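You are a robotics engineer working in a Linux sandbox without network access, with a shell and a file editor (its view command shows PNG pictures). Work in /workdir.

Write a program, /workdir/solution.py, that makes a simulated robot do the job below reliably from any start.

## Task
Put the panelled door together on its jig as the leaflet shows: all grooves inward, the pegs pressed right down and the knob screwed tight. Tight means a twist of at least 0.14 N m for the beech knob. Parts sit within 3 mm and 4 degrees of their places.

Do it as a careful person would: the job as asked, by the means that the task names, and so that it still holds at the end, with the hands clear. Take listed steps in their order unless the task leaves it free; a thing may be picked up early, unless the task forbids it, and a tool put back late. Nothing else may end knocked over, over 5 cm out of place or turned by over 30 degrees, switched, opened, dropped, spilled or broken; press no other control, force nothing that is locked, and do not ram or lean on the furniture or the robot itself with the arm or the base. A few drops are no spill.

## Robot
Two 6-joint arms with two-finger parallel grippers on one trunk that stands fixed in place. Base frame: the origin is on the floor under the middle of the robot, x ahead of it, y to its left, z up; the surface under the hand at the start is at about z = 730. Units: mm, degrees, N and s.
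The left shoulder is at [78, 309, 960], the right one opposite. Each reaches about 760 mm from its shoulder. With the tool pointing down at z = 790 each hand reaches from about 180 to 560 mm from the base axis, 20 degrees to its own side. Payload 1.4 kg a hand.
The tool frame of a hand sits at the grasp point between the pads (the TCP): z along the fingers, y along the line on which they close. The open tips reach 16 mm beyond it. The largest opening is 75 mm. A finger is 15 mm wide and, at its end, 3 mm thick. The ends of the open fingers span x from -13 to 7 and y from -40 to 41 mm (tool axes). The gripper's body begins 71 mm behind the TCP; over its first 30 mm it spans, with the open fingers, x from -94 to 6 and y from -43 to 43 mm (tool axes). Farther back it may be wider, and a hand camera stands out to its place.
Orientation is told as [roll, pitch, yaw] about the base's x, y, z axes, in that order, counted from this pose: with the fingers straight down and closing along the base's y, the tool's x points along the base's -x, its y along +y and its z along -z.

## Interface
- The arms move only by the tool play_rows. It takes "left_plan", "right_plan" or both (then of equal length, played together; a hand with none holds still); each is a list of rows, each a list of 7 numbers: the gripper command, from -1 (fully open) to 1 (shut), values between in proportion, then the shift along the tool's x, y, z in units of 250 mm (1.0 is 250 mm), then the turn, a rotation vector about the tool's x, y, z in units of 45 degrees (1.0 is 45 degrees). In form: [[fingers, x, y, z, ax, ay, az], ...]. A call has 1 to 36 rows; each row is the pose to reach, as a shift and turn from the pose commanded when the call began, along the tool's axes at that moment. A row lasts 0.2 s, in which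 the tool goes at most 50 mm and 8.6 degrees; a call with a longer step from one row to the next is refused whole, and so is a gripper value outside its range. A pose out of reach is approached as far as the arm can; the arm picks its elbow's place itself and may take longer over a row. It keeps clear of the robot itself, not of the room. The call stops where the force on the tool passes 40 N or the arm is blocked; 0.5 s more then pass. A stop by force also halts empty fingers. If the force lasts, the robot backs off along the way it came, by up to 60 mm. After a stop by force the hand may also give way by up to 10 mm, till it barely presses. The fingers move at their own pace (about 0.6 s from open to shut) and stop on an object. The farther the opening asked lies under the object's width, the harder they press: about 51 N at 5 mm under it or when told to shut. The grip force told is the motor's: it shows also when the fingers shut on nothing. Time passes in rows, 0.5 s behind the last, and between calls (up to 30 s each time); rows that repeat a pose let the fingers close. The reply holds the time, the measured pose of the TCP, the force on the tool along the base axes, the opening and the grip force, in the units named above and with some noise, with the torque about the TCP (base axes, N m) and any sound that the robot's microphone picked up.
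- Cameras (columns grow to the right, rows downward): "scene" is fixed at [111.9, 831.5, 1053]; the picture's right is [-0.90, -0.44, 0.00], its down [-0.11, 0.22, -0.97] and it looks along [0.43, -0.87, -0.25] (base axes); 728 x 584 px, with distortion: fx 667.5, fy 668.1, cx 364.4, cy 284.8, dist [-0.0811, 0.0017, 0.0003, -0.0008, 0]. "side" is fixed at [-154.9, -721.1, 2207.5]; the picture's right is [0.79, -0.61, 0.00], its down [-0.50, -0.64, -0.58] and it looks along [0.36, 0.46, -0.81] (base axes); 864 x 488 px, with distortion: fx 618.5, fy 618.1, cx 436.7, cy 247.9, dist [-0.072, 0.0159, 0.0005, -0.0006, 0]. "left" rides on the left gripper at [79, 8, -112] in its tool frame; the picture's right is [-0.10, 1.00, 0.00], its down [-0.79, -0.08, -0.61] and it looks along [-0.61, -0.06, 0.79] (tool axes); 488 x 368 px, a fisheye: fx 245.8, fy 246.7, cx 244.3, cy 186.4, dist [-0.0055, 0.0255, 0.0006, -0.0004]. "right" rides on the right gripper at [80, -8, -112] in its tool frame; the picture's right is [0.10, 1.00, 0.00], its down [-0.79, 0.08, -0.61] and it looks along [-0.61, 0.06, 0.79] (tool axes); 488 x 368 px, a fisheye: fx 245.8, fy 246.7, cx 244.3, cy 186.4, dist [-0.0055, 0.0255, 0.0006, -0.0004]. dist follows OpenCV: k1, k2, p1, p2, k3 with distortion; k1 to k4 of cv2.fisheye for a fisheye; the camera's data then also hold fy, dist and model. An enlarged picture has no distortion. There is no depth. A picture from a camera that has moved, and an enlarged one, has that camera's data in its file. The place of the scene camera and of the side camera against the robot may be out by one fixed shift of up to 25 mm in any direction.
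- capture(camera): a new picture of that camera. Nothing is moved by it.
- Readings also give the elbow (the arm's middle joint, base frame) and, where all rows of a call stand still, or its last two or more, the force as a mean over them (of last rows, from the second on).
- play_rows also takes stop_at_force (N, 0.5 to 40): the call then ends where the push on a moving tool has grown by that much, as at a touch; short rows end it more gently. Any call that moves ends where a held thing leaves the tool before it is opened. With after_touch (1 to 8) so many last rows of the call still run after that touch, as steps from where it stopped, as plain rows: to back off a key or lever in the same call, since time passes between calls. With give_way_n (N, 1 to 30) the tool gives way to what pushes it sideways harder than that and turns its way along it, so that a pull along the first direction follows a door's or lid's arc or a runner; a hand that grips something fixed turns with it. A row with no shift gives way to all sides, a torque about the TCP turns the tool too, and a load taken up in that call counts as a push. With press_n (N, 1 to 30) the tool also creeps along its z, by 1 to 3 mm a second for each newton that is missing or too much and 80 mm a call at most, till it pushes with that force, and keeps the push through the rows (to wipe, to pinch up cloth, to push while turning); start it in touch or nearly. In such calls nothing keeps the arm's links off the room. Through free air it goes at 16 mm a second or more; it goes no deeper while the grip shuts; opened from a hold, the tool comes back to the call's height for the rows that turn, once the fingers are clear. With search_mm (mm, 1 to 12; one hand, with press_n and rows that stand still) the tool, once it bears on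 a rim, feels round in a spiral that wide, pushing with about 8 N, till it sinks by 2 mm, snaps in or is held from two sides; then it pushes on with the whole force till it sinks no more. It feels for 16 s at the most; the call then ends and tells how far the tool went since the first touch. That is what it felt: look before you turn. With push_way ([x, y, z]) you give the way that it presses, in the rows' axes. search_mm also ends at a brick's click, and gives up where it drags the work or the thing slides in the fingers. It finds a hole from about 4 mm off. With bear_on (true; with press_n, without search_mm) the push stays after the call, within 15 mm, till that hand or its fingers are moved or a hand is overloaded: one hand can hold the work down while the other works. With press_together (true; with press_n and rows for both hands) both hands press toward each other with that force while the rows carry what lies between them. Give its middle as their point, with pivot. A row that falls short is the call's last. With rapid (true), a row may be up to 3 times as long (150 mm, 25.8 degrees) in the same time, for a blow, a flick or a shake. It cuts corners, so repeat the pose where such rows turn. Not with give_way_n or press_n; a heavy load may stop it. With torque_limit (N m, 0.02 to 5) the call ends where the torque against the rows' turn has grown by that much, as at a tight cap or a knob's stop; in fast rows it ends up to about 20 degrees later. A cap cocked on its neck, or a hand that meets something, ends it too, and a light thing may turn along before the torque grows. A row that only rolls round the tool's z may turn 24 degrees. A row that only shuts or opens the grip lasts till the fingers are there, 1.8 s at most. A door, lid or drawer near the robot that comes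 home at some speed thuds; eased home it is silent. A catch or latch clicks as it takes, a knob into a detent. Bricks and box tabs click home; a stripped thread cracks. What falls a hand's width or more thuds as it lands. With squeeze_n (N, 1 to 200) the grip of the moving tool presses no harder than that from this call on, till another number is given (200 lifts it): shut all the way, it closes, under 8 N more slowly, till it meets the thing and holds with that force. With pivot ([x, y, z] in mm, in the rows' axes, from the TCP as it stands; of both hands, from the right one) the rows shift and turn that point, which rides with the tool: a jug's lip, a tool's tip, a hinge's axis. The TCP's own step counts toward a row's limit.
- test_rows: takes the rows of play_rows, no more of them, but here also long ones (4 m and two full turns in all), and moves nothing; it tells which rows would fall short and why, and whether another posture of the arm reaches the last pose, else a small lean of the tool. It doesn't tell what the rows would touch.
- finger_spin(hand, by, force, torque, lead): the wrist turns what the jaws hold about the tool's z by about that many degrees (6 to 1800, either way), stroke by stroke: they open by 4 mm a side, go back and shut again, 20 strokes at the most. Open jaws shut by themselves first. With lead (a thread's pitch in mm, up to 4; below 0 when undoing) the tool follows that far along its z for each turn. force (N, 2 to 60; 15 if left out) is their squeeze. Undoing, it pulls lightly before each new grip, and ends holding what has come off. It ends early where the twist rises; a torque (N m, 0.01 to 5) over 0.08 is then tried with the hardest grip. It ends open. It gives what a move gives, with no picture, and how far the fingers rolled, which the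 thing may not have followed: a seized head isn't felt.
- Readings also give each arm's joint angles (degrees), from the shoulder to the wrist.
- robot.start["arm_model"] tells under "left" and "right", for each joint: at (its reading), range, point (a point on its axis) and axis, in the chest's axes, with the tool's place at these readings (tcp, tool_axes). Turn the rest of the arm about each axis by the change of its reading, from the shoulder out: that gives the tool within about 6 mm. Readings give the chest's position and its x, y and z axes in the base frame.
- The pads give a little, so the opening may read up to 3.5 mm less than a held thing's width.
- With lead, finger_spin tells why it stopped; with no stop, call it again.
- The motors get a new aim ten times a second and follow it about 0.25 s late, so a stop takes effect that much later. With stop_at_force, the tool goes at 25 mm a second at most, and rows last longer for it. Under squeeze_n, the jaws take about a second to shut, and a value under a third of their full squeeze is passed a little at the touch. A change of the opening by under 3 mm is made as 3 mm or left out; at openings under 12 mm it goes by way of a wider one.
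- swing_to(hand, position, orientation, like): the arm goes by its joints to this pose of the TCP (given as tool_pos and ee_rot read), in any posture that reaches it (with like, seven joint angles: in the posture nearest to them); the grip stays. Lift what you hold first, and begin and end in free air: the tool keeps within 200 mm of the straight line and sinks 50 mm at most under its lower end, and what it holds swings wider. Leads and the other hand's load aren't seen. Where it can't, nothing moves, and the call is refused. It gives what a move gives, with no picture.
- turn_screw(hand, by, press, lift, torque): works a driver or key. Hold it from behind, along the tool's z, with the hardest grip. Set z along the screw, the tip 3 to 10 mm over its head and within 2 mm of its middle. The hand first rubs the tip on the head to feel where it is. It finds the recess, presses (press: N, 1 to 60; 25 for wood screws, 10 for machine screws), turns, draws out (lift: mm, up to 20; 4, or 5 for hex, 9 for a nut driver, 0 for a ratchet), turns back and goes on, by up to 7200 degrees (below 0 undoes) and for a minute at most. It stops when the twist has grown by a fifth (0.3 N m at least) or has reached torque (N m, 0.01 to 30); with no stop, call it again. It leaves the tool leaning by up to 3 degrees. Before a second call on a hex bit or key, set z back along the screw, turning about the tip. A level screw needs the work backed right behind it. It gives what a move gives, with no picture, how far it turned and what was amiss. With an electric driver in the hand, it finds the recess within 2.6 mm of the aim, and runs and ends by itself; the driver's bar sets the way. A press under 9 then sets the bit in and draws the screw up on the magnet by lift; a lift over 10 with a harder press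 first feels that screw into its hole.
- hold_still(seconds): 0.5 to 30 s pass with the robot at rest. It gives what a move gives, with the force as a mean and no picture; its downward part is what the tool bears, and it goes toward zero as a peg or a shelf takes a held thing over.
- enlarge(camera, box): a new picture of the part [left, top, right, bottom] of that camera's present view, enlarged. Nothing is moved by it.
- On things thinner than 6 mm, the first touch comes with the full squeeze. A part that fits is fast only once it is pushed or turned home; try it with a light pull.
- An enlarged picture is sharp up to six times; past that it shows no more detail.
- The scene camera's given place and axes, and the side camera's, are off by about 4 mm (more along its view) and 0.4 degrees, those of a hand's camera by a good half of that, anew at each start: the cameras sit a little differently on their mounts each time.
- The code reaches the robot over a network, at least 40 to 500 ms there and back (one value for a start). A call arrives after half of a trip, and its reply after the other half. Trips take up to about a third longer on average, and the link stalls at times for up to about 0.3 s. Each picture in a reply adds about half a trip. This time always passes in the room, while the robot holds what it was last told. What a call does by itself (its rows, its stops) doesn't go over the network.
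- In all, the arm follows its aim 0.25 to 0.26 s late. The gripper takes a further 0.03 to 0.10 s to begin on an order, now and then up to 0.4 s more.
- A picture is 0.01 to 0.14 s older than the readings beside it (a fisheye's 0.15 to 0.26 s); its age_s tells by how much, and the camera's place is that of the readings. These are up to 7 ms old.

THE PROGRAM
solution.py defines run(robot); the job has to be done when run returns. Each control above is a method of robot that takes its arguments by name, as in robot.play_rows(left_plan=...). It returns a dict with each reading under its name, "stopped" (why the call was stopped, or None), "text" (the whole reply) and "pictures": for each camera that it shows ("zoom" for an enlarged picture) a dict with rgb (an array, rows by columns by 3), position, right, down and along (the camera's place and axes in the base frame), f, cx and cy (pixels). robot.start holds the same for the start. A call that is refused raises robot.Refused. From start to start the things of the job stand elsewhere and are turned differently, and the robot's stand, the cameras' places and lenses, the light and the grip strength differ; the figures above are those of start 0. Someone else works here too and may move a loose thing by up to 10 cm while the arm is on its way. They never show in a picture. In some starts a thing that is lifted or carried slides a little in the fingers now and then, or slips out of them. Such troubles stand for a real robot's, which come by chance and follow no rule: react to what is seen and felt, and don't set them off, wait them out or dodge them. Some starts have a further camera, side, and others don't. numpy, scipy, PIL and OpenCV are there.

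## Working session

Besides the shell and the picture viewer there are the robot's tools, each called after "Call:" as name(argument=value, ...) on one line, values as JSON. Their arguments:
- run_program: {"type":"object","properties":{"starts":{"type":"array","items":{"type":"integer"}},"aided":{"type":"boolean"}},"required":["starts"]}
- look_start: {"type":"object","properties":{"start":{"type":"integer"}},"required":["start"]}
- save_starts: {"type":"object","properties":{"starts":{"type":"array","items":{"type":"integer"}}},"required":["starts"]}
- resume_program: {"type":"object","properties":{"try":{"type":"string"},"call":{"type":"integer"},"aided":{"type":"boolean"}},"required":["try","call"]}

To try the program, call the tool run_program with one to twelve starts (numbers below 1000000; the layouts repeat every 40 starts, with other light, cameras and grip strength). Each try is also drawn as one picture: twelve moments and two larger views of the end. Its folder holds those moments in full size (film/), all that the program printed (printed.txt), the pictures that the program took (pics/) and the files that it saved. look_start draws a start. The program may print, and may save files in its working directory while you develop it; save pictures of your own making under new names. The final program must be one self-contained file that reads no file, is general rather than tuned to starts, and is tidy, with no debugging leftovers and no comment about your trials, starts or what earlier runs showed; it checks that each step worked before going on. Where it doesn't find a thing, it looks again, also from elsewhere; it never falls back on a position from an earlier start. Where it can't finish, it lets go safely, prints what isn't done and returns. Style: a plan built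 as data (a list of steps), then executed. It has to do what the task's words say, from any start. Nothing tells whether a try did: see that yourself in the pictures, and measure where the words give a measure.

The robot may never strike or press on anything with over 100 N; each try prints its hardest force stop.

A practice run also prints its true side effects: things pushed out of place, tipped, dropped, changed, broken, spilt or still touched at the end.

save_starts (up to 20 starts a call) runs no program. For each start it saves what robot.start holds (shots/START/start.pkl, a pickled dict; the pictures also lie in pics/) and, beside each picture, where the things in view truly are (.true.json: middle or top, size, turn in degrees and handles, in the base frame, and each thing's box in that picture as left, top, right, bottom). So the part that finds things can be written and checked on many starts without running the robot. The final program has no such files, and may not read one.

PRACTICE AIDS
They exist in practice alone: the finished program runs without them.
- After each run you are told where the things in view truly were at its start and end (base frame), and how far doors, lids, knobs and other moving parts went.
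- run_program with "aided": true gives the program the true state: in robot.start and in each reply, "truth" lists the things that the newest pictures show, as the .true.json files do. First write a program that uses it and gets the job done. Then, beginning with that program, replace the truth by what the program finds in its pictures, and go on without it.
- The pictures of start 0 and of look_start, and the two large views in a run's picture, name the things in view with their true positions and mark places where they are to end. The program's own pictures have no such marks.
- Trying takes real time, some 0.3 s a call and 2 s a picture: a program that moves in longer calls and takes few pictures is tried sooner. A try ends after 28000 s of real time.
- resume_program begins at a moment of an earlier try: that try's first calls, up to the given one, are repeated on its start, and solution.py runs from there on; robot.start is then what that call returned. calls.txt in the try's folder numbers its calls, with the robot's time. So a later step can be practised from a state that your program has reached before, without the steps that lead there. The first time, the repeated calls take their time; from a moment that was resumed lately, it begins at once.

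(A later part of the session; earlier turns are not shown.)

Call:
resume_program(try="046_start278", call=378, aided=true)

```text
start 278: the program crashed; ended at 870 s after 9 calls; force stops 0; side effects: none; picture: runs/047_start278/film.png
truly, at the start (base frame, mm): knob stile middle [532.0, 55.0, 766.0], turned -90.0 degrees; end rail middle [447.0, 277.0, 760.0], turned -90.0 degrees; end rail middle [447.0, 417.0, 760.0], turned -90.0 degrees; middle rail middle [447.0, 347.0, 760.0], turned -90.0 degrees; long muntin middle [309.0, 345.0, 760.0], turned -90.0 degrees; short muntin middle [247.0, 325.0, 760.0], turned -90.0 degrees; long panel middle [513.0, -230.0, 759.0], turned -90.0 degrees; short panel middle [337.0, -177.0, 759.0], turned -90.0 degrees; long panel middle [426.0, -230.0, 759.0], turned -90.0 degrees; short panel middle [337.0, -294.0, 759.0], turned -90.0 degrees; walnut peg middle [257.0, -150.0, 769.0], turned -90.0 degrees; walnut peg middle [257.0, -188.0, 769.0], turned -90.0 degrees; walnut peg middle [257.0, -226.0, 769.0], turned -90.0 degrees; walnut peg middle [257.0, -264.0, 769.0], turned -90.0 degrees; beech knob middle [257.0, -317.0, 765.0], turned -90.0 degrees; door jig board middle [385.0, 55.0, 747.0], turned -90.0 degrees
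truly, at the end (base frame, mm): knob stile middle [293.0, 55.0, 766.0], turned -90.0 degrees; end rail middle [374.0, -86.0, 760.0], turned -90.0 degrees; end rail middle [374.0, 195.0, 760.0], turned 90.0 degrees; middle rail middle [374.0, 81.0, 760.0], turned -90.0 degrees; long muntin middle [374.0, -2.0, 760.0], turned 90.0 degrees; short muntin middle [374.0, 137.0, 760.0], turned 90.0 degrees; long panel middle [335.0, -1.0, 759.0], turned -90.0 degrees; short panel middle [412.0, 137.0, 759.0], turned -90.0 degrees; long panel middle [412.0, -2.0, 759.0], turned -90.0 degrees; short panel middle [335.0, 137.0, 759.0], turned -90.0 degrees; walnut peg middle [257.0, -150.0, 769.0], turned -100.0 degrees; walnut peg middle [257.0, -188.0, 769.0], turned -90.0 degrees; walnut peg middle [257.0, -226.0, 769.0], turned -90.0 degrees; walnut peg middle [257.0, -264.0, 769.0], turned -90.0 degrees; beech knob middle [257.0, -317.0, 765.0], turned -90.0 degrees; door jig board middle [385.0, 55.0, 747.0], turned -90.0 degrees
[386 869s]   !! play_rows stopped in row 5 (left hand): the held thing left the tool None
real 1062 s 
Traceback (most recent call last):
  File "solution.py", line 8, in run
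    drop(job,peg,[flat(x,y,0,34),flat(x,y,0,14)],rng,row)
    ~~~~^^^^^^^^^^^^^^^^^^^^^^^^^^^^^^^^^^^^^^^^^^^^^^^^^
  File "/workdir/dev/drops.py", line 4, in drop
    grasp,turned=job.take(thing,stations);arm=grasp.arm
                 ~~~~~~~~^^^^^^^^^^^^^^^^
  File "/workdir/dev/core.py", line 1752, in take
    elif self.pick(grasp):
         ~~~~~~~~~^^^^^^^
  File "/workdir/dev/harness.py", line 73, in g
    note('>',name,show(*a,**k));r=f(self,*a,**k)
                                  ~^^^^^^^^^^^^^
  File "/workdir/dev/core.py", line 1633, in pick
    arm.slide(moved(tool, *back))
    ~~~~~~~~~^^^^^^^^^^^^^^^^^^^^
  File "/workdir/dev/core.py", line 1202, in slide
    self.follow(self.line(self.pose(), T, mm))
    ~~~~~~~~~~~^^^^^^^^^^^^^^^^^^^^^^^^^^^^^^^
  File "/workdir/dev/core.py", line 1198, in follow
    self.play(aims + [aims[-1], joints[-1] - SETTLING_BIAS], **options)
    ~~~~~~~~~^^^^^^^^^^^^^^^^^^^^^^^^^^^^^^^^^^^^^^^^^^^^^^^^^^^^^^^^^^
  File "/workdir/dev/core.py", line 1125, in play
    self.send([(D[:3, 3], turn_of(D)) for D in inv(poses[0]) @ poses[1:]], **options)
    ~~~~~~~~~^^^^^^^^^^^^^^^^^^^^^^^^^^^^^^^^^^^^^^^^^^^^^^^^^^^^^^^^^^^^^^^^^^^^^^^^
  File "/workdir/dev/core.py", line 1140, in send
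    raise Trouble(f"the {thing.kind} slipped out of the fingers")
core.Trouble: the peg slipped out of the fingers
```

```bash
cd /workdir; cat solution.py; echo ----; cat dev/drops.py; echo ----; wc -l dev/src/*.py dev/core.py; ls runs | tail -5
```

```text
import sys;sys.path.insert(0,'/workdir/dev')
from drops import *
def run(robot):
    r=tap(robot,378);job=load('/workdir/runs/046_start278/snap_378.pkl',r);rng=np.random.default_rng(1)
    try:
        pegs=[t for t in job.world.things if t.kind=='peg']
        for peg,(x,y),row in zip(pegs,((-90,138),(66,138),(-90,-138),(66,-138)),(12,8,3,7)):
            drop(job,peg,[flat(x,y,0,34),flat(x,y,0,14)],rng,row)
            job.free_hands();job.inspect((*peg.T[:2,3],10),260,(90,-90,0));say(r.truth and [(t.get('name'),t.get('middle')) for t in r.truth if 'peg' in str(t.get('name'))])
        knob=job.part('knob');drop(job,knob,[flat(-93,26,0,46),flat(-93,26,0,23)],rng,8);job.free_hands()
        for spot in ((0,-305),(0,-100),(0,100),(-100,-110),(-100,-330)): job.inspect((*spot,10),290,(90,-90,0))
        snap(job);print(r.truth[-1])
    finally: finish()
----
"""Dev only: let go of things in mid carry to see where they end."""
from harness import *
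def drop(job,thing,stations,rng,row=None):
    grasp,turned=job.take(thing,stations);arm=grasp.arm
    way=arm.route(arm.holding(moved(turned[0],z=0)))
    k=row if row is not None else int(rng.integers(2,max(3,min(len(way),18))))
    since=thing.pose();send=arm.send
    def opened(steps,**o):
        rows=[[1.0 if i<k else 0.2,*(np.divide(s,250).tolist()),*(np.divide(t,45).tolist())] for i,(s,t) in enumerate(steps[:k+3])]
        arm.note(arm.robot.play_rows(**{arm.name+'_plan':rows}));arm.command=arm.other.command=None
        arm.load=None;job.world.let_fall(thing,since);raise Trouble('dropped')
    arm.send=opened
    try: arm.follow(way)
    except Trouble: pass
    del arm.send
    say('dropped',thing.kind,'row',k,'of',len(way),'hand',fmt(arm.pose()@TOOL_DOWN))
def truth(job,kinds=('peg','knob')):
    import harness
    inb=job.world.base.T
    return [t for t in harness.TAP.truth if any(k==t['name'].split()[-1] for k in kinds)]
----
   143 dev/src/1_geometry.py
   125 dev/src/2_shapes.py
   299 dev/src/3_vision.py
   427 dev/src/4_filter.py
   309 dev/src/5_arm.py
   204 dev/src/6_grasp.py
   621 dev/src/7_job.py
    39 dev/src/8_plan.py
  2167 dev/core.py
  4334 total
046_start272
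046_start276
046_start277
046_start278
047_start278
```

```bash
cd /workdir; cat dev/src/7_job.py
```

```text
# ------------------------------------------------------------------ the job

KIT = ["knob stile", "middle rail", "end rail", "end rail", "long muntin", "short muntin",
       "long panel", "long panel", "short panel", "short panel", "knob"]
SPIN_GRIP, LIGHT_GRIP = 15, 6
SEATED, TIGHT = 0.08, 0.24    # N m on the knob; tight is the 0.14 that is asked for, and a margin for the reading
# Ever stronger efforts to slide a part that sticks: how far the aim leads it, and by how many mm and degrees it is wagged.
WAGS = [(10, 0, 0), (12, 2, 0.5), (14, 3, 1.5), (16, 4, 2), (18, 5, 3), (22, 6, 3)]
# Where a peg or the knob is tapped down, around the seat as it was seen, till it drops in.
TAPS = 2 * [np.zeros((4, 3)), ring(1.2, 0, 6), ring(2.3, 0, 8)]
# Rounds of looks for lost parts: the spots' x and y, the camera's distance, and the hand's yaws by preference.
SEARCH = [((0,), (305, 100, -100, -305), 325, (90, -90, 0)), ((-100, 100), (330, 110, -110, -330), 290, (0, 45, -45))]
TRIES = 8


def tipped(T, lean, ahead=21.6):
    """A panel's pose T, tipped forward on its leading edge: so the hand that holds it leans away from the robot."""
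    edge = pose((T[0, 3] + ahead, 0, 0))
    return edge @ pose(turn=(0, lean, 0)) @ inv(edge) @ T


def offset(thing, back=0.0):
    """How far a part's middle, or its point so far back toward the robot, is from where it belongs."""
    turn = wrap(yaw_of(thing.T) - yaw_of(thing.goal), 180)
    return thing.T[:2, 3] - thing.goal[:2, 3] - (0, back * math.sin(turn * RAD))


def misplaced(thing):
    return np.linalg.norm(offset(thing)) > 3 or abs(wrap(yaw_of(thing.T) - yaw_of(thing.goal), thing.shape.period)) > 4


class Job:
    def __init__(self, robot):
        self.robot, self.world = robot, World()
        self.arms = [Arm(robot, self.world, name) for name in ("left", "right")]
        self.worker, (self.arms[1].other, self.arms[0].other) = self.arms[0], self.arms
        hinge = self.world.add_thing("hinge stile", flat(69, 0, 90), 1)
        hinge.goal, hinge.fixed = hinge.T, True
        for kind in KIT:
            self.world.add_thing(kind, flat(0, 300), 0).lost = True

    def use(self, arm):
        """Give this arm the board for itself."""
        for other in self.arms:
            other.idle = other is not arm
            if other.idle:
                other.park()
        self.worker = arm
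        return arm

    def inspect(self, point, distance, yaws=(0, 90, -90)):
        """Look at a point with whichever hand sees it best. Tells whether one does."""
        _, T, arm = cheapest([(*arm.viewpoint(np.asarray(point, float), distance, yaws), arm) for arm in self.arms])
        if T is not None:
            self.use(arm).travel(T)
            arm.look()
        return T is not None

    def find_jig(self):
        world = self.world
        views = {name: View(picture) for name, picture in self.robot.start["pictures"].items()}
        for arm in self.arms:
            views[arm.name].hide_gripper(arm.mount.T, arm.gap)
        world.find_board(views.values())
        for arm in self.arms:
            look = [views[arm.name]] if arm.command is None else arm.shoot()
            for y in (100, 0, 200, None):
                if world.first_fit(arm, look):
                    break
                T = None if y is None else arm.viewpoint(np.array([30, y * arm.side, 0]), 370, (0, 45, -45))[1]
                if T is None:
                    raise Trouble("the jig was not found")
                self.use(arm).travel(T)
                look = arm.shoot()
        for x, y in PEG_RACK:
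            world.add_thing("peg", flat(x, y, 0, 2), 0.7)

    def search(self):
        """Look over the board till every part is found, beginning where a lost one was last."""
        lost = [thing for thing in self.world.things if thing.lost]
        last, looks, views = lost[0].T[:2, 3] if lost else (0, 0), [], []
        if lost and lost[0].trail:
            looks = [(last, 260, (90, -90, 0)), (last, 260, (0, 45, -45))]
        for xs, ys, distance, yaws in SEARCH:
            looks += [(spot, distance, yaws) for spot in sorted(itertools.product(xs, ys), key=lambda spot: math.dist(spot, last))]
        for spot, distance, yaws in looks:
            if lost and self.inspect((*spot, 10), distance, yaws):
                views += self.worker.views
                self.world.find_lost(views[-2:], len(views) > (1 if len(lost) < 3 else 4))
                lost = [thing for thing in self.world.things if thing.lost]
        if lost:
            raise Trouble("not found: " + ", ".join(thing.kind for thing in lost))

    # -- taking and laying down

    def pick(self, grasp):
        """Take a thing with this grasp and lift it clear. Tells whether it is in the hand."""
        arm, thing, world = self.use(grasp.arm), grasp.thing, self.world
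        _, planned, gap = grasp.pick_cost(thing.T, arm.obstacles(thing))
        turn, back = inv(thing.T) @ planned, grasp.rise * planned[:3, 2]
        arm.set_gap(gap)
        arm.travel(moved(grasp.tool(planned), *back))
        fit = arm.look()[thing]
        if thing.shape.period == 360 and not thing.lost:
            world.check_ends(thing, arm.views)
        if fit.poor and not thing.lost:
            thing.lost, thing.trail = True, [thing.T]
            thing.misses.append((arm, grasp.tilt))
        if thing.lost or np.abs(thing.T @ turn - planned)[:2].dot((40, 40, 0, 1)).max() > 8:
            return False
        tool = grasp.tool(thing.T @ turn)
        arm.settle(tool, 1.2, lead=arm.line(arm.pose(), moved(tool, *(0.1 * back)), 6))
        arm.set_gap(0, squeeze_n=grasp.squeeze)
        if not -4.5 < arm.gap - grasp.width < 2:
            arm.set_gap(gap)
            arm.slide(moved(tool, *back))
            world.disturb(thing, 5)
            thing.misses.append((arm, grasp.tilt))
            return False
        world.attach(thing, arm, turn)
        off, across = inv(grasp.hold @ thing.T), grasp.hold[:3, 1]    # the pads centre the thing and square it
        off = pose(off[:3, 3] - across * (off[:3, 3] @ across), across * (turn_of(off) @ across))
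        thing.T, arm.load, arm.grasp = inv(off @ grasp.hold), thing, grasp
        world.blur(thing.index, (0.4, 0.4, 0.3, 0.6, 0.6, 0.5))
        arm.slide(moved(tool, *back))
        return True

    def push(self, thing, point, way):
        """Push a lying thing with shut fingers along the line through point, by way or a little less. Tells whether a hand can."""
        _, arm, touch = plan_push(self.arms, thing, point, way)
        if arm is None:
            return False
        world, was, length, along = self.world, thing.T, np.linalg.norm(way), unit(way)
        aim_is = "home" if along[0] > 0.9 or not thing.fixed else "aside"
        behind, touch = moved(touch, *(-6 * along)), moved(touch, *(arm.lag[aim_is] * along))
        self.use(arm).set_gap(0, squeeze_n=200)
        arm.travel(moved(behind, z=22))
        arm.look()
        if thing.lost or np.linalg.norm(thing.T[:2, 3] - was[:2, 3]) > 3:
            return True
        arm.settle(behind, tries=1, lead=arm.line(arm.pose(), moved(behind, z=3), 6))
        tip, gone, aim = (2.5, 0, 10), 0.0, length - 1.5
        for _ in range(6):
            T = moved(touch, *(aim * along))
            arm.play(arm.trembling(arm.line(arm.pose(), T, 2.5) + [arm.aim(T)] * 3, 1.0))
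            gone = max(gone, (apply(arm.pose(), tip) - apply(touch, tip))[:2] @ along)
            if gone > length - 0.6:
                break
            aim += min(0.8 * (length - gone), 3)
        T, spot = moved(was, *(gone * along)), apply(inv(was), (*point, 0))
        if thing.fixed:
            self.stir(0.3 if aim_is == "home" else 0.4 + length / 6)
            world.found_at(thing, T, 1.5 if aim_is == "home" else 1.5 + length / 4)
        else:
            world.found_at(thing, resting(thing.shape, T, world.solids(thing)), 5)
        back = moved(arm.pose(), *(-6 * along))
        arm.follow(arm.line(arm.pose(), back, 2) + arm.line(back, moved(back, *(-3 * along), 26), 6))
        arm.look()
        if thing.fixed:
            behind = (apply(T, spot) - apply(thing.T, spot))[:2] @ along
            arm.lag[aim_is] = np.clip(arm.lag[aim_is] + 0.7 * behind, 0 if aim_is == "home" else -3, 3)
        return True

    def check_load(self, grasp, *details):
        """Look how the thing sits in the fingers. If it doesn't fit well as it was, search wider, and from a slip in each way."""
        arm, load, world = grasp.arm, grasp.thing, self.world
        arm.views = arm.shoot(details)
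        before, held = world.save(), load.T
        results = [(0, before)]
        slips = [(1.5, size * grasp.slip[:, way]) for way in (0, 4, 5, 2) for size in (3.5, -3.5)]
        for spread, slip in [(spread, np.zeros(6)) for spread in (1, 4, 8)] + slips:
            load.shift(slip)
            world.blur(load.index, grasp.slip * spread)
            fit, D = world.take_in(arm, arm.views)[load], inv(held) @ load.T
            if spread == 1 and (fit.share > 0.85 and fit.worst > 0.5 or fit.count < 25):
                return
            if fit.share > 0.45 and (spread == 1 or fit.hits > 18):
                far = np.linalg.norm(np.linalg.solve(grasp.slip, np.r_[D[:3, 3], turn_of(D)]))
                results.append((spread / 100 + far / 100 - max(fit.share, 0.6) - fit.worst / 10, world.save()))
            world.restore(before)
            if fit.share > 0.9 and fit.worst > 0.7:
                break
        world.restore(cheapest(results)[1])

    def check_swivel(self, grasp):
        """A peg that doesn't show where it should has swivelled between the pads: try it at all angles."""
        peg, held, trials = grasp.thing, grasp.thing.T, []
        if self.world.agreement(grasp.arm.views, peg).share < 0.6:
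            for angle, slid in itertools.product(range(-40, 41, 4), (-2, 0, 2)):
                peg.T = pose(PAD, (0, angle, 0)) @ pose(-PAD) @ moved(held, z=slid)
                trials.append((abs(angle) / 10 - self.world.agreement(grasp.arm.views, peg).score, peg.T))
            peg.T = cheapest(trials + [(-10, held)])[1]
            grasp.hold = inv(peg.T)

    def bring(self, grasp, T):
        """Carry the load over T, clear of the parts around it, and lower it till it is almost down. Tells whether it got there."""
        arm, load, high, low = grasp.arm, grasp.thing, moved(T, z=15), moved(T, z=2)
        arm.travel(arm.holding(high))
        for _ in range(3):
            self.check_load(grasp)
            if np.linalg.norm((load.pose() - high)[:2, 3]) > 2:
                arm.settle(arm.holding(high), tries=1)
            arm.settle(arm.holding(low), tries=1)
            self.check_load(grasp)
            if np.linalg.norm((load.pose() - low)[:3, 3]) < 4.5:
                return True
            arm.slide(moved(arm.pose(), z=13))
        return False

    def release(self, grasp, room=20.0):
        """Let go of the load, which lies on something, draw the hand up and look at it."""
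        arm, thing = grasp.arm, grasp.thing
        arm.play([arm.q - SETTLING_BIAS] * 2)
        T = thing.pose()
        arm.set_gap(min(75, grasp.width + room), squeeze_n=200)
        arm.load = None
        self.world.found_at(thing, flat(*T[:2, 3], yaw_of(T)) if T[2, 3] < 7 else resting(thing.shape, T, self.world.solids()))
        arm.slide(moved(arm.pose(), z=grasp.rise), 4)
        return arm.look()[thing]

    def put_down(self, grasp, T):
        arm = grasp.arm
        T = (grasp.strain([T], arm.obstacles(), grasp.gap)[1] or [T])[0]
        self.bring(grasp, T)
        arm.play(arm.shaken(arm.aim(arm.holding(T), (0, 0, -2))))
        self.release(grasp)

    def take(self, thing, stations):
        """Get the thing into a hand that can bring it through the stations. Gives the grasp, and the stations turned to suit."""
        for _ in range(8):
            if thing.hand is not None:
                grasp = thing.hand.grasp
                cost, turned = grasp.work_cost(stations, grasp.arm.obstacles())
                if cost < math.inf:
                    return grasp, turned
                self.lay_aside(grasp)
            if thing.lost:
                self.search()
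            cost, grasp, via = plan_grasp(self.arms, thing, stations)
            if cost == math.inf:
                way = plan_shove(self.arms, thing) if ease_of_taking(self.arms, thing, thing.T) > 15 else None
                if way is None or not self.push(thing, thing.T[:2, 3], way):
                    raise Trouble(f"no hand can take the {thing.kind} to its place")
            elif self.pick(grasp):
                self.check_load(grasp)
                if via is not None:
                    self.put_down(grasp, via)
        raise Trouble(f"the {thing.kind} could not be taken")

    def spare_places(self, thing):
        """Free places outside the work area, the nearest first."""
        here = thing.pose()
        places = [T for T in free_places(self.arms[0], thing, self.arms[0].obstacles(thing)) if not in_the_way(thing, T)]
        return sorted(places, key=lambda T: np.linalg.norm(T[:2, 3] - here[:2, 3]) + abs(wrap(yaw_of(T) - yaw_of(here), 180)))

    def lay_aside(self, grasp):
        """Lay the load down at a free place, or else on what is under it."""
        thing, things = grasp.thing, grasp.arm.obstacles()
        places = (T for limit in (6, 20) for T in self.spare_places(thing) if grasp.strain([T], things, grasp.gap)[0] < limit)
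        self.put_down(grasp, next(places, resting(thing.shape, thing.pose(), self.world.solids())))

    def clear_way(self):
        """Find what is lost, and take loose parts out of the work area."""
        self.search()
        for thing in self.world.things:
            if thing.kind in KIT and thing.goal is None and in_the_way(thing, thing.pose()):
                self.lay_aside(self.take(thing, self.spare_places(thing)[:1])[0])

    # -- sliding parts together

    def stir(self, mm):
        """The parts of the door may have shifted."""
        for thing in self.world.things:
            if thing.goal is not None and thing.hand is None:
                self.world.disturb(thing, mm)

    def feed(self, grasp, start, end, beyond):
        """Slide the load along the board from start to end, wagging it where it sticks. Tells whether it got there.

        The grip is light, so the load stays flat however the soft wrist gives. The aim may lie so far beyond the end.
        """
        arm, load, hold = grasp.arm, grasp.thing, inv(grasp.thing.T)
        arm.play(arm.shaken(arm.aim(start @ hold, (0, 0, -2.5))))
        if not grasp.round:
            arm.set_gap(0, squeeze_n=LIGHT_GRIP)
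        level = moved(end, start[0, 3] - end[0, 3])
        stalls, trim, origin = 0, 0.0, (level @ hold)[0, 3]

        def aim(x, lead, y=0.0, yaw=0.0):
            T = moved(level, x + 0.5 * lead, y + trim) @ flat(0, 0, yaw)
            return arm.aim(tipped(T, np.clip(tilt_of(start) - x - lead, 0, tilt_of(start))) @ hold, (0.1 * lead, 0, -2))
< truncated lines 293-323 >
...de. Tells whether it did."""
        x, y = offset(thing, back)
        point = thing.goal[:2, 3] + (x - back, y)
        return (x < -short and self.push(thing, point, np.array([-x, 0.0]))
                or abs(y) > aside and self.push(thing, point, np.array([0.0, -y])))

    def line_up_rails(self, tolerance):
        """Push the rails home and their free tenons into line, where other parts have moved them."""
        rails = [thing for thing in self.world.things if "rail" in thing.kind and thing.fixed]
        for _ in range(7):
            rails.sort(key=lambda rail: -abs(offset(rail, TENON_SPOT)[1]))
            if not any(self.nudge(rail, 3, tolerance, TENON_SPOT) for rail in rails):
                break
        return rails

    def choose(self, kind, goal, stations):
        """The part that is meant for this goal: of those not yet used, the easiest to bring there."""
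        alike = [t for t in self.world.things if t.kind == kind]
        free = [t for t in alike if t.goal is not None and np.abs(t.goal - goal)[:2, 3].max() < 20] or [t for t in alike if t.goal is None]
        thing = min(free, key=lambda t: plan_grasp(self.arms, t, stations)[0]) if len(free) > 1 else free[0]
        thing.goal = goal
        return thing

    def way_in(self, thing, entry, let_go, rails):
        """Where a part is set down and where it is let go: in line with the rails that it meets, and clear of their ends."""
        x, y = thing.goal[:2, 3]
        met = np.array([offset(rail, TENON_SPOT) for rail in rails if abs(rail.goal[1, 3] - y) < thing.shape.length / 2 + 25] or [(0, 0)])
        aside = np.clip((met[:, 1].min() + met[:, 1].max()) / 2, -3, 3)
        start, end = moved(thing.goal, entry - x + min(0, met[:, 0].min() + 1), aside), moved(thing.goal, let_go - x, aside)
        if "panel" in thing.kind:
            grasps, things = Grasp.options(self.arms, thing), self.arms[0].obstacles(thing)
            picks = [min(grasp.pick_cost(thing.T, things)[0], 12) for grasp in grasps]
            start = cheapest([(lean / 2 + min(pick + g.work_cost([T, end], things)[0] for pick, g in zip(picks, grasps)), T)
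                              for lean in (0, 4, 8, 12) for T in [tipped(start, lean)]])[1]
        return [start, end]

    def slide_in(self, kind, goal, entry, let_go, tolerance=2.5):
        """Slide a part in along x from entry, once the rails are in line within the tolerance.

        It is let go at let_go, and pushed on with the fingertips if that is short of the goal.
        """
        goal = flat(*goal)
        thing = self.choose(kind, goal, [moved(goal, x - goal[0, 3]) for x in (entry, let_go)])
        if not thing.fixed:
            if thing.hand is not None:
                self.lay_aside(thing.hand.grasp)
            self.clear_way()
            rails = [] if "rail" in kind else self.line_up_rails(tolerance)
            grasp, (start, end) = self.take(thing, self.way_in(thing, entry, let_go, rails))
            if not self.bring(grasp, start):
                raise Trouble(f"the {kind} does not come down at its place")
            held_home = let_go == goal[0, 3]
            try:
                if not self.feed(grasp, start, end, 8 if held_home else 1):
                    raise Trouble(f"the {kind} sticks")
            except Trouble:
                if thing.hand is None:
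                    thing.fixed = not thing.lost and thing.T[0, 3] > entry + 12
                else:
                    self.withdraw(grasp, start)
                raise
            self.release(grasp, 20 if held_home else 9)
            thing.fixed = True
        for _ in range(4):
            self.nudge(thing, 1.3, math.inf)
        if offset(thing)[0] < -3:
            raise Trouble(f"the {kind} does not go home")

    # -- pegs and knob

    def part(self, kind):
        return next(thing for thing in self.world.things if thing.kind == kind)

    def set_in(self, thing, stile, spot, mouth, depth):
        """Take a peg or the knob and tap it down on its seat, a spot on a stile, till it drops in by about that depth.

        A touch beside the seat tells its height in the fingers, and each landing corrects the next aim.
        Gives the grasp, and the tool's pose as a function of the load's height.
        """
        def seat(z, yaw=0.0):
            return flat(*apply(stile.T, (*spot, 0))[:2], yaw, z)

        trim, top = np.zeros(3), stile.shape.holes[0][2]

        def tool(z):
            return arm.holding(seat(z, yaw_of(over)))

        def tap(aside, high, low):
            arm.tap(*(moved(tool(z), *(aside + trim)) for z in (high, low)))
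            miss = seat(0)[:2, 3] + aside[:2] - thing.pose()[:2, 3]
            trim[:2] = (trim[:2] + 0.6 * miss).clip(-4, 4)
            return thing.pose()[2, 3]

        for k, pattern in enumerate(TAPS):
            grasp, (over, _) = self.take(thing, [seat(mouth + 14), seat(mouth - depth)])
            arm, level = grasp.arm, mouth
            beside = np.array([0, -np.sign(spot[0]) * (12 + 0.6 * grasp.width), 0])
            arm.travel(moved(tool(mouth + 14), *beside))
            self.stir(0.5)
            self.check_load(grasp)
            tap(beside, top + 12, top - 8)
            self.world.blur(thing.index, (0.3, 0, 1.5, 0, 0, 0))
            self.world.rests_at(thing, top - 0.5)
            self.check_load(grasp, seat(top)[:3, 3] + beside / 2)
            if k and thing.kind == "peg":
                self.check_swivel(grasp)
            arm.slide(moved(arm.pose(), z=mouth + 10 - top))
            for aside in pattern if arm.clearance(tool(mouth - depth), grasp.width, arm.obstacles()) > 0 else ():
                height = tap(aside, mouth + 12, mouth - depth)
                if height < min(level - 1.8, mouth - 2.8):
                    return grasp, tool
                level = height
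        raise Trouble(f"the {thing.kind} does not find its seat")

    def press_peg(self, stile, hole):
        stile = self.part(stile)
        spot = stile.shape.holes[hole][:2]
        seat = flat(*apply(stile.T, (*spot, 0))[:2])
        peg = self.choose("peg", seat, [moved(seat, z=z) for z in (34, 14)])
        if not peg.fixed:
            self.sink_peg(peg, stile, spot)
        for _ in range(3):
            if "snap" not in self.world.heard:
                self.press_top(peg)
        if "snap" not in self.world.heard or peg.T[2, 3] > PEG_HOME + 6:
            raise Trouble("the peg is not right down")

    def sink_peg(self, peg, stile, spot):
        """Work a peg down through the stile and the tenon, and press it as hard as the grip holds."""
        grasp, tool = self.set_in(peg, stile, spot, 20, 7)
        arm = grasp.arm
        closing = stile.kind == "knob stile"    # a push toward the fence keeps that stile's joints closed
        self.world.heard = ""
        for push, radius in ((4, 0), (10, 3), (16, 6), (24, 6)):
            heights = np.linspace(peg.pose()[2, 3] - 2, PEG_HOME - 1 - push / 4, 12)
            path = ring(radius, 0, 12, closing * push) * np.minimum(np.arange(1, 13) / 3, 1)[:, None]
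            arm.follow([arm.aim(moved(tool(z), *p)) for z, p in zip(heights, path)])
            if not PEG_HOME + 6 < peg.pose()[2, 3] < 16:
                break
        if peg.pose()[2, 3] > PEG_HOME + 6:
            raise Trouble("the peg does not go down")
        arm.press(tool(peg.pose()[2, 3]), (5, 9, 13), closing)
        arm.set_gap(grasp.gap, squeeze_n=200)
        arm.load = None
        self.world.put(peg, flat(*apply(stile.T, (*spot, 0))[:2], 0, PEG_HOME), (0.2, 0.2, 3, 0, 0, 0))
        peg.fixed = True
        arm.slide(moved(arm.pose(), z=grasp.rise + 3), 4)
        self.stir(0.7)
        fit = arm.look(apply(peg.T, (0, 0, 30)))[peg]
        if fit.count > 10 and fit.share < 0.15 and "snap" not in self.world.heard:
            peg.fixed, peg.lost = False, True
            raise Trouble("the peg is not in its hole")

    def press_top(self, peg):
        """Press on the top of a peg with shut fingertips."""
        _, arm, T = plan_press(self.arms, peg)
        self.use(arm).set_gap(0, squeeze_n=200)
        was, trim = peg.T, np.zeros(3)
        if np.linalg.norm(arm.pose()[:3, 3] - T[:3, 3]) > 35 or np.linalg.norm(turn_of(inv(arm.pose()) @ T)) > 12:
            arm.travel(moved(T, z=16))
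            arm.look(apply(peg.T, (0, 0, 30)))
            T = moved(T, *(peg.T - was)[:2, 3])
        for _ in range(5):
            arm.tap(moved(T, *trim[:2], 10), moved(T, *trim[:2], -6))
            miss = T[:3, 3] - arm.pose()[:3, 3]
            if np.linalg.norm(miss[:2]) < 1.5 and miss[2] < 4:
                break
            trim += 0.6 * miss
        arm.press(arm.pose(), PRESSES)
        arm.slide(moved(T, z=14), 4)
        arm.look(apply(peg.T, (0, 0, 30)))

    def set_knob(self):
        stile, knob = self.part("knob stile"), self.part("knob")
        grasp, tool = self.set_in(knob, stile, (STUD, 0), 32, 9)
        arm = grasp.arm
        arm.play(arm.shaken(arm.aim(tool(25), (0, 0, -3))))
        if knob.pose()[2, 3] > 28:
            raise Trouble("the knob does not go on its stud")
        arm.play(arm.shaken(arm.aim(tool(26)), 4, 1.2))
        arm.set_gap(grasp.gap)
        arm.load, knob.fixed = None, True
        self.world.put(knob, flat(*apply(stile.T, (STUD, 0, 0))[:2], 0, 24), (0.2, 0.2, 0, 0, 0, 0))
        arm.slide(moved(arm.pose(), z=grasp.rise), 4)

    def on_knob(self, grasp, yaw):
        """The tool's pose around the knob on its stud."""
        return grasp.tool(flat(*apply(self.part("knob stile").T, (STUD, 0, 0))[:2], yaw, grasp.thing.T[2, 3]))

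    def grip_knob(self, grasp, yaw, force, tolerance):
        """Look, come round the knob with open fingers, and shut them."""
        arm = grasp.arm
        self.stir(0.7)
        arm.look()
        T = self.on_knob(grasp, yaw)
        if np.abs(arm.pose() - T)[:3, 3].max() > tolerance:
            arm.settle(T, tolerance, lead=arm.line(arm.pose(), moved(T, z=1), 6))
        arm.set_gap(0, squeeze_n=force)
        if abs(arm.gap - grasp.width + 1) > 3:
            raise Trouble("the knob is not on its stud")

    def turn_knob(self, grasp, yaws, lean=0, **options):
        """Turn the gripped knob through these yaws, leaning it so many N toward the fence and keeping its stile square."""
        x, y = np.clip(-0.6 * offset(self.part("knob stile")), -1.5, 1.5)
        grasp.arm.follow([grasp.arm.aim(self.on_knob(grasp, yaw), (x + lean, y, -1.5)) for yaw in yaws], **options)

    def screw_knob(self):
        """Spin the knob down in strokes with a light grip till it seats; then tighten it by small steps with a firmer one."""
        knob = self.part("knob")
        _, grasp, first, sweep, firm_from = plan_spin(self.arms, knob)
        arm, squeeze, yaw = self.use(grasp.arm), SPIN_GRIP, first
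        arm.set_gap(grasp.gap)
        arm.travel(moved(self.on_knob(grasp, first), z=grasp.rise))
        for _ in range(4500 // sweep):
            firm = squeeze > SPIN_GRIP
            yaws = np.linspace(firm_from, firm_from - FIRM_STROKE, 13) if firm else np.linspace(first, first - sweep, 2 + sweep // 8)
            if yaw != yaws[0]:
                arm.follow([arm.aim(self.on_knob(grasp, y)) for y in np.linspace(yaw, yaws[0], 2 + int(abs(yaw - yaws[0])) // 8)[1:]])
            self.grip_knob(grasp, yaws[0], squeeze, 2 if firm else 3.5)
            with contextlib.suppress(Stopped):
                if firm:
                    for y in itertools.takewhile(lambda _: arm.twist() < TIGHT, yaws[1:]):
                        self.turn_knob(grasp, [y], 2)
                else:
                    self.turn_knob(grasp, yaws[1:], torque_limit=SEATED)
            stopped, twist = arm.reply["stopped"], arm.twist()
            yaw = yaws[-1] + wrap(yaw_of(arm.pose() @ inv(grasp.hold)) - yaws[-1])
            if firm:
                arm.play([arm.q - SETTLING_BIAS])
            arm.set_gap(grasp.gap)
            if firm and twist >= TIGHT:
                print(f"The knob is tight: the wrist reads {twist:.2f} N m.")
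                arm.slide(moved(arm.pose(), z=grasp.rise), 4)
                return
            knob.T = moved(knob.T, z=-min((yaws[0] - yaw) / 360, knob.T[2, 3] - 20))
            squeeze = min(max(squeeze + 7, 30), 51) if stopped or twist > SEATED else SPIN_GRIP
        raise Trouble("the knob does not get tight")

    def square_door(self):
        """The twist may have racked the frame within the play of its pegs: push it shut and square."""
        stile = self.part("knob stile")
        for _ in range(6):
            self.stir(1.5)
            self.inspect(apply(stile.goal, (100, 0, 15)), 220)
            if not self.nudge(stile, 1.4, 1.2):
                break
        if misplaced(stile):
            raise Trouble("the door is not square")

    # -- beginning, mishaps and end

    def survey(self):
        """Look afresh at both ends of the door. Gives its parts."""
        parts = [thing for thing in self.world.things if thing.fixed and thing.goal is not None and not thing.shape.round]
        shut = offset(self.part("knob stile"))[0] if self.part("knob stile").fixed else -math.inf
        for thing in parts:
            self.world.found_at(thing, moved(thing.goal, max(offset(thing)[0], shut)))
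        for y in (90, -90):
            self.inspect((-12, y, 15), 240)
        return parts

    def check_door(self):
        astray = [thing.kind for thing in self.survey() if misplaced(thing)]
        if astray:
            raise Trouble("not at their places: " + ", ".join(astray))

    def attempt(self, name, step, arguments):
        """Do a step, beginning it again where it goes wrong."""
        for tried in range(TRIES):
            try:
                if tried:
                    self.free_hands()
                if tried and not any(arm.load for arm in self.arms) and self.part("middle rail").fixed:
                    self.survey()
                return step(self, **arguments)
            except (Trouble, self.robot.Refused) as trouble:
                if tried == TRIES - 1:
                    raise
                print(f"{name}: {trouble}. Trying again.")

    def free_hands(self):
        """Open and raise each hand that is down among the parts without a load."""
        for arm in self.arms:
            if arm.load is None and arm.pose()[2, 3] < 60:
                arm.resume()
                if arm.gap > 3:
                    arm.set_gap(arm.gap + 10)
                arm.slide(moved(arm.pose(), z=70 - arm.pose()[2, 3]), 4)

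    def finish(self):
        """Lay down what is still held, and take the hands away."""
        for arm in self.arms:
            try:
                if arm.load is not None:
                    self.lay_aside(arm.grasp)
                self.free_hands()
                arm.park()
            except (Trouble, self.robot.Refused) as trouble:
                print(f"The {arm.name} hand is not clear: {trouble}.")
```

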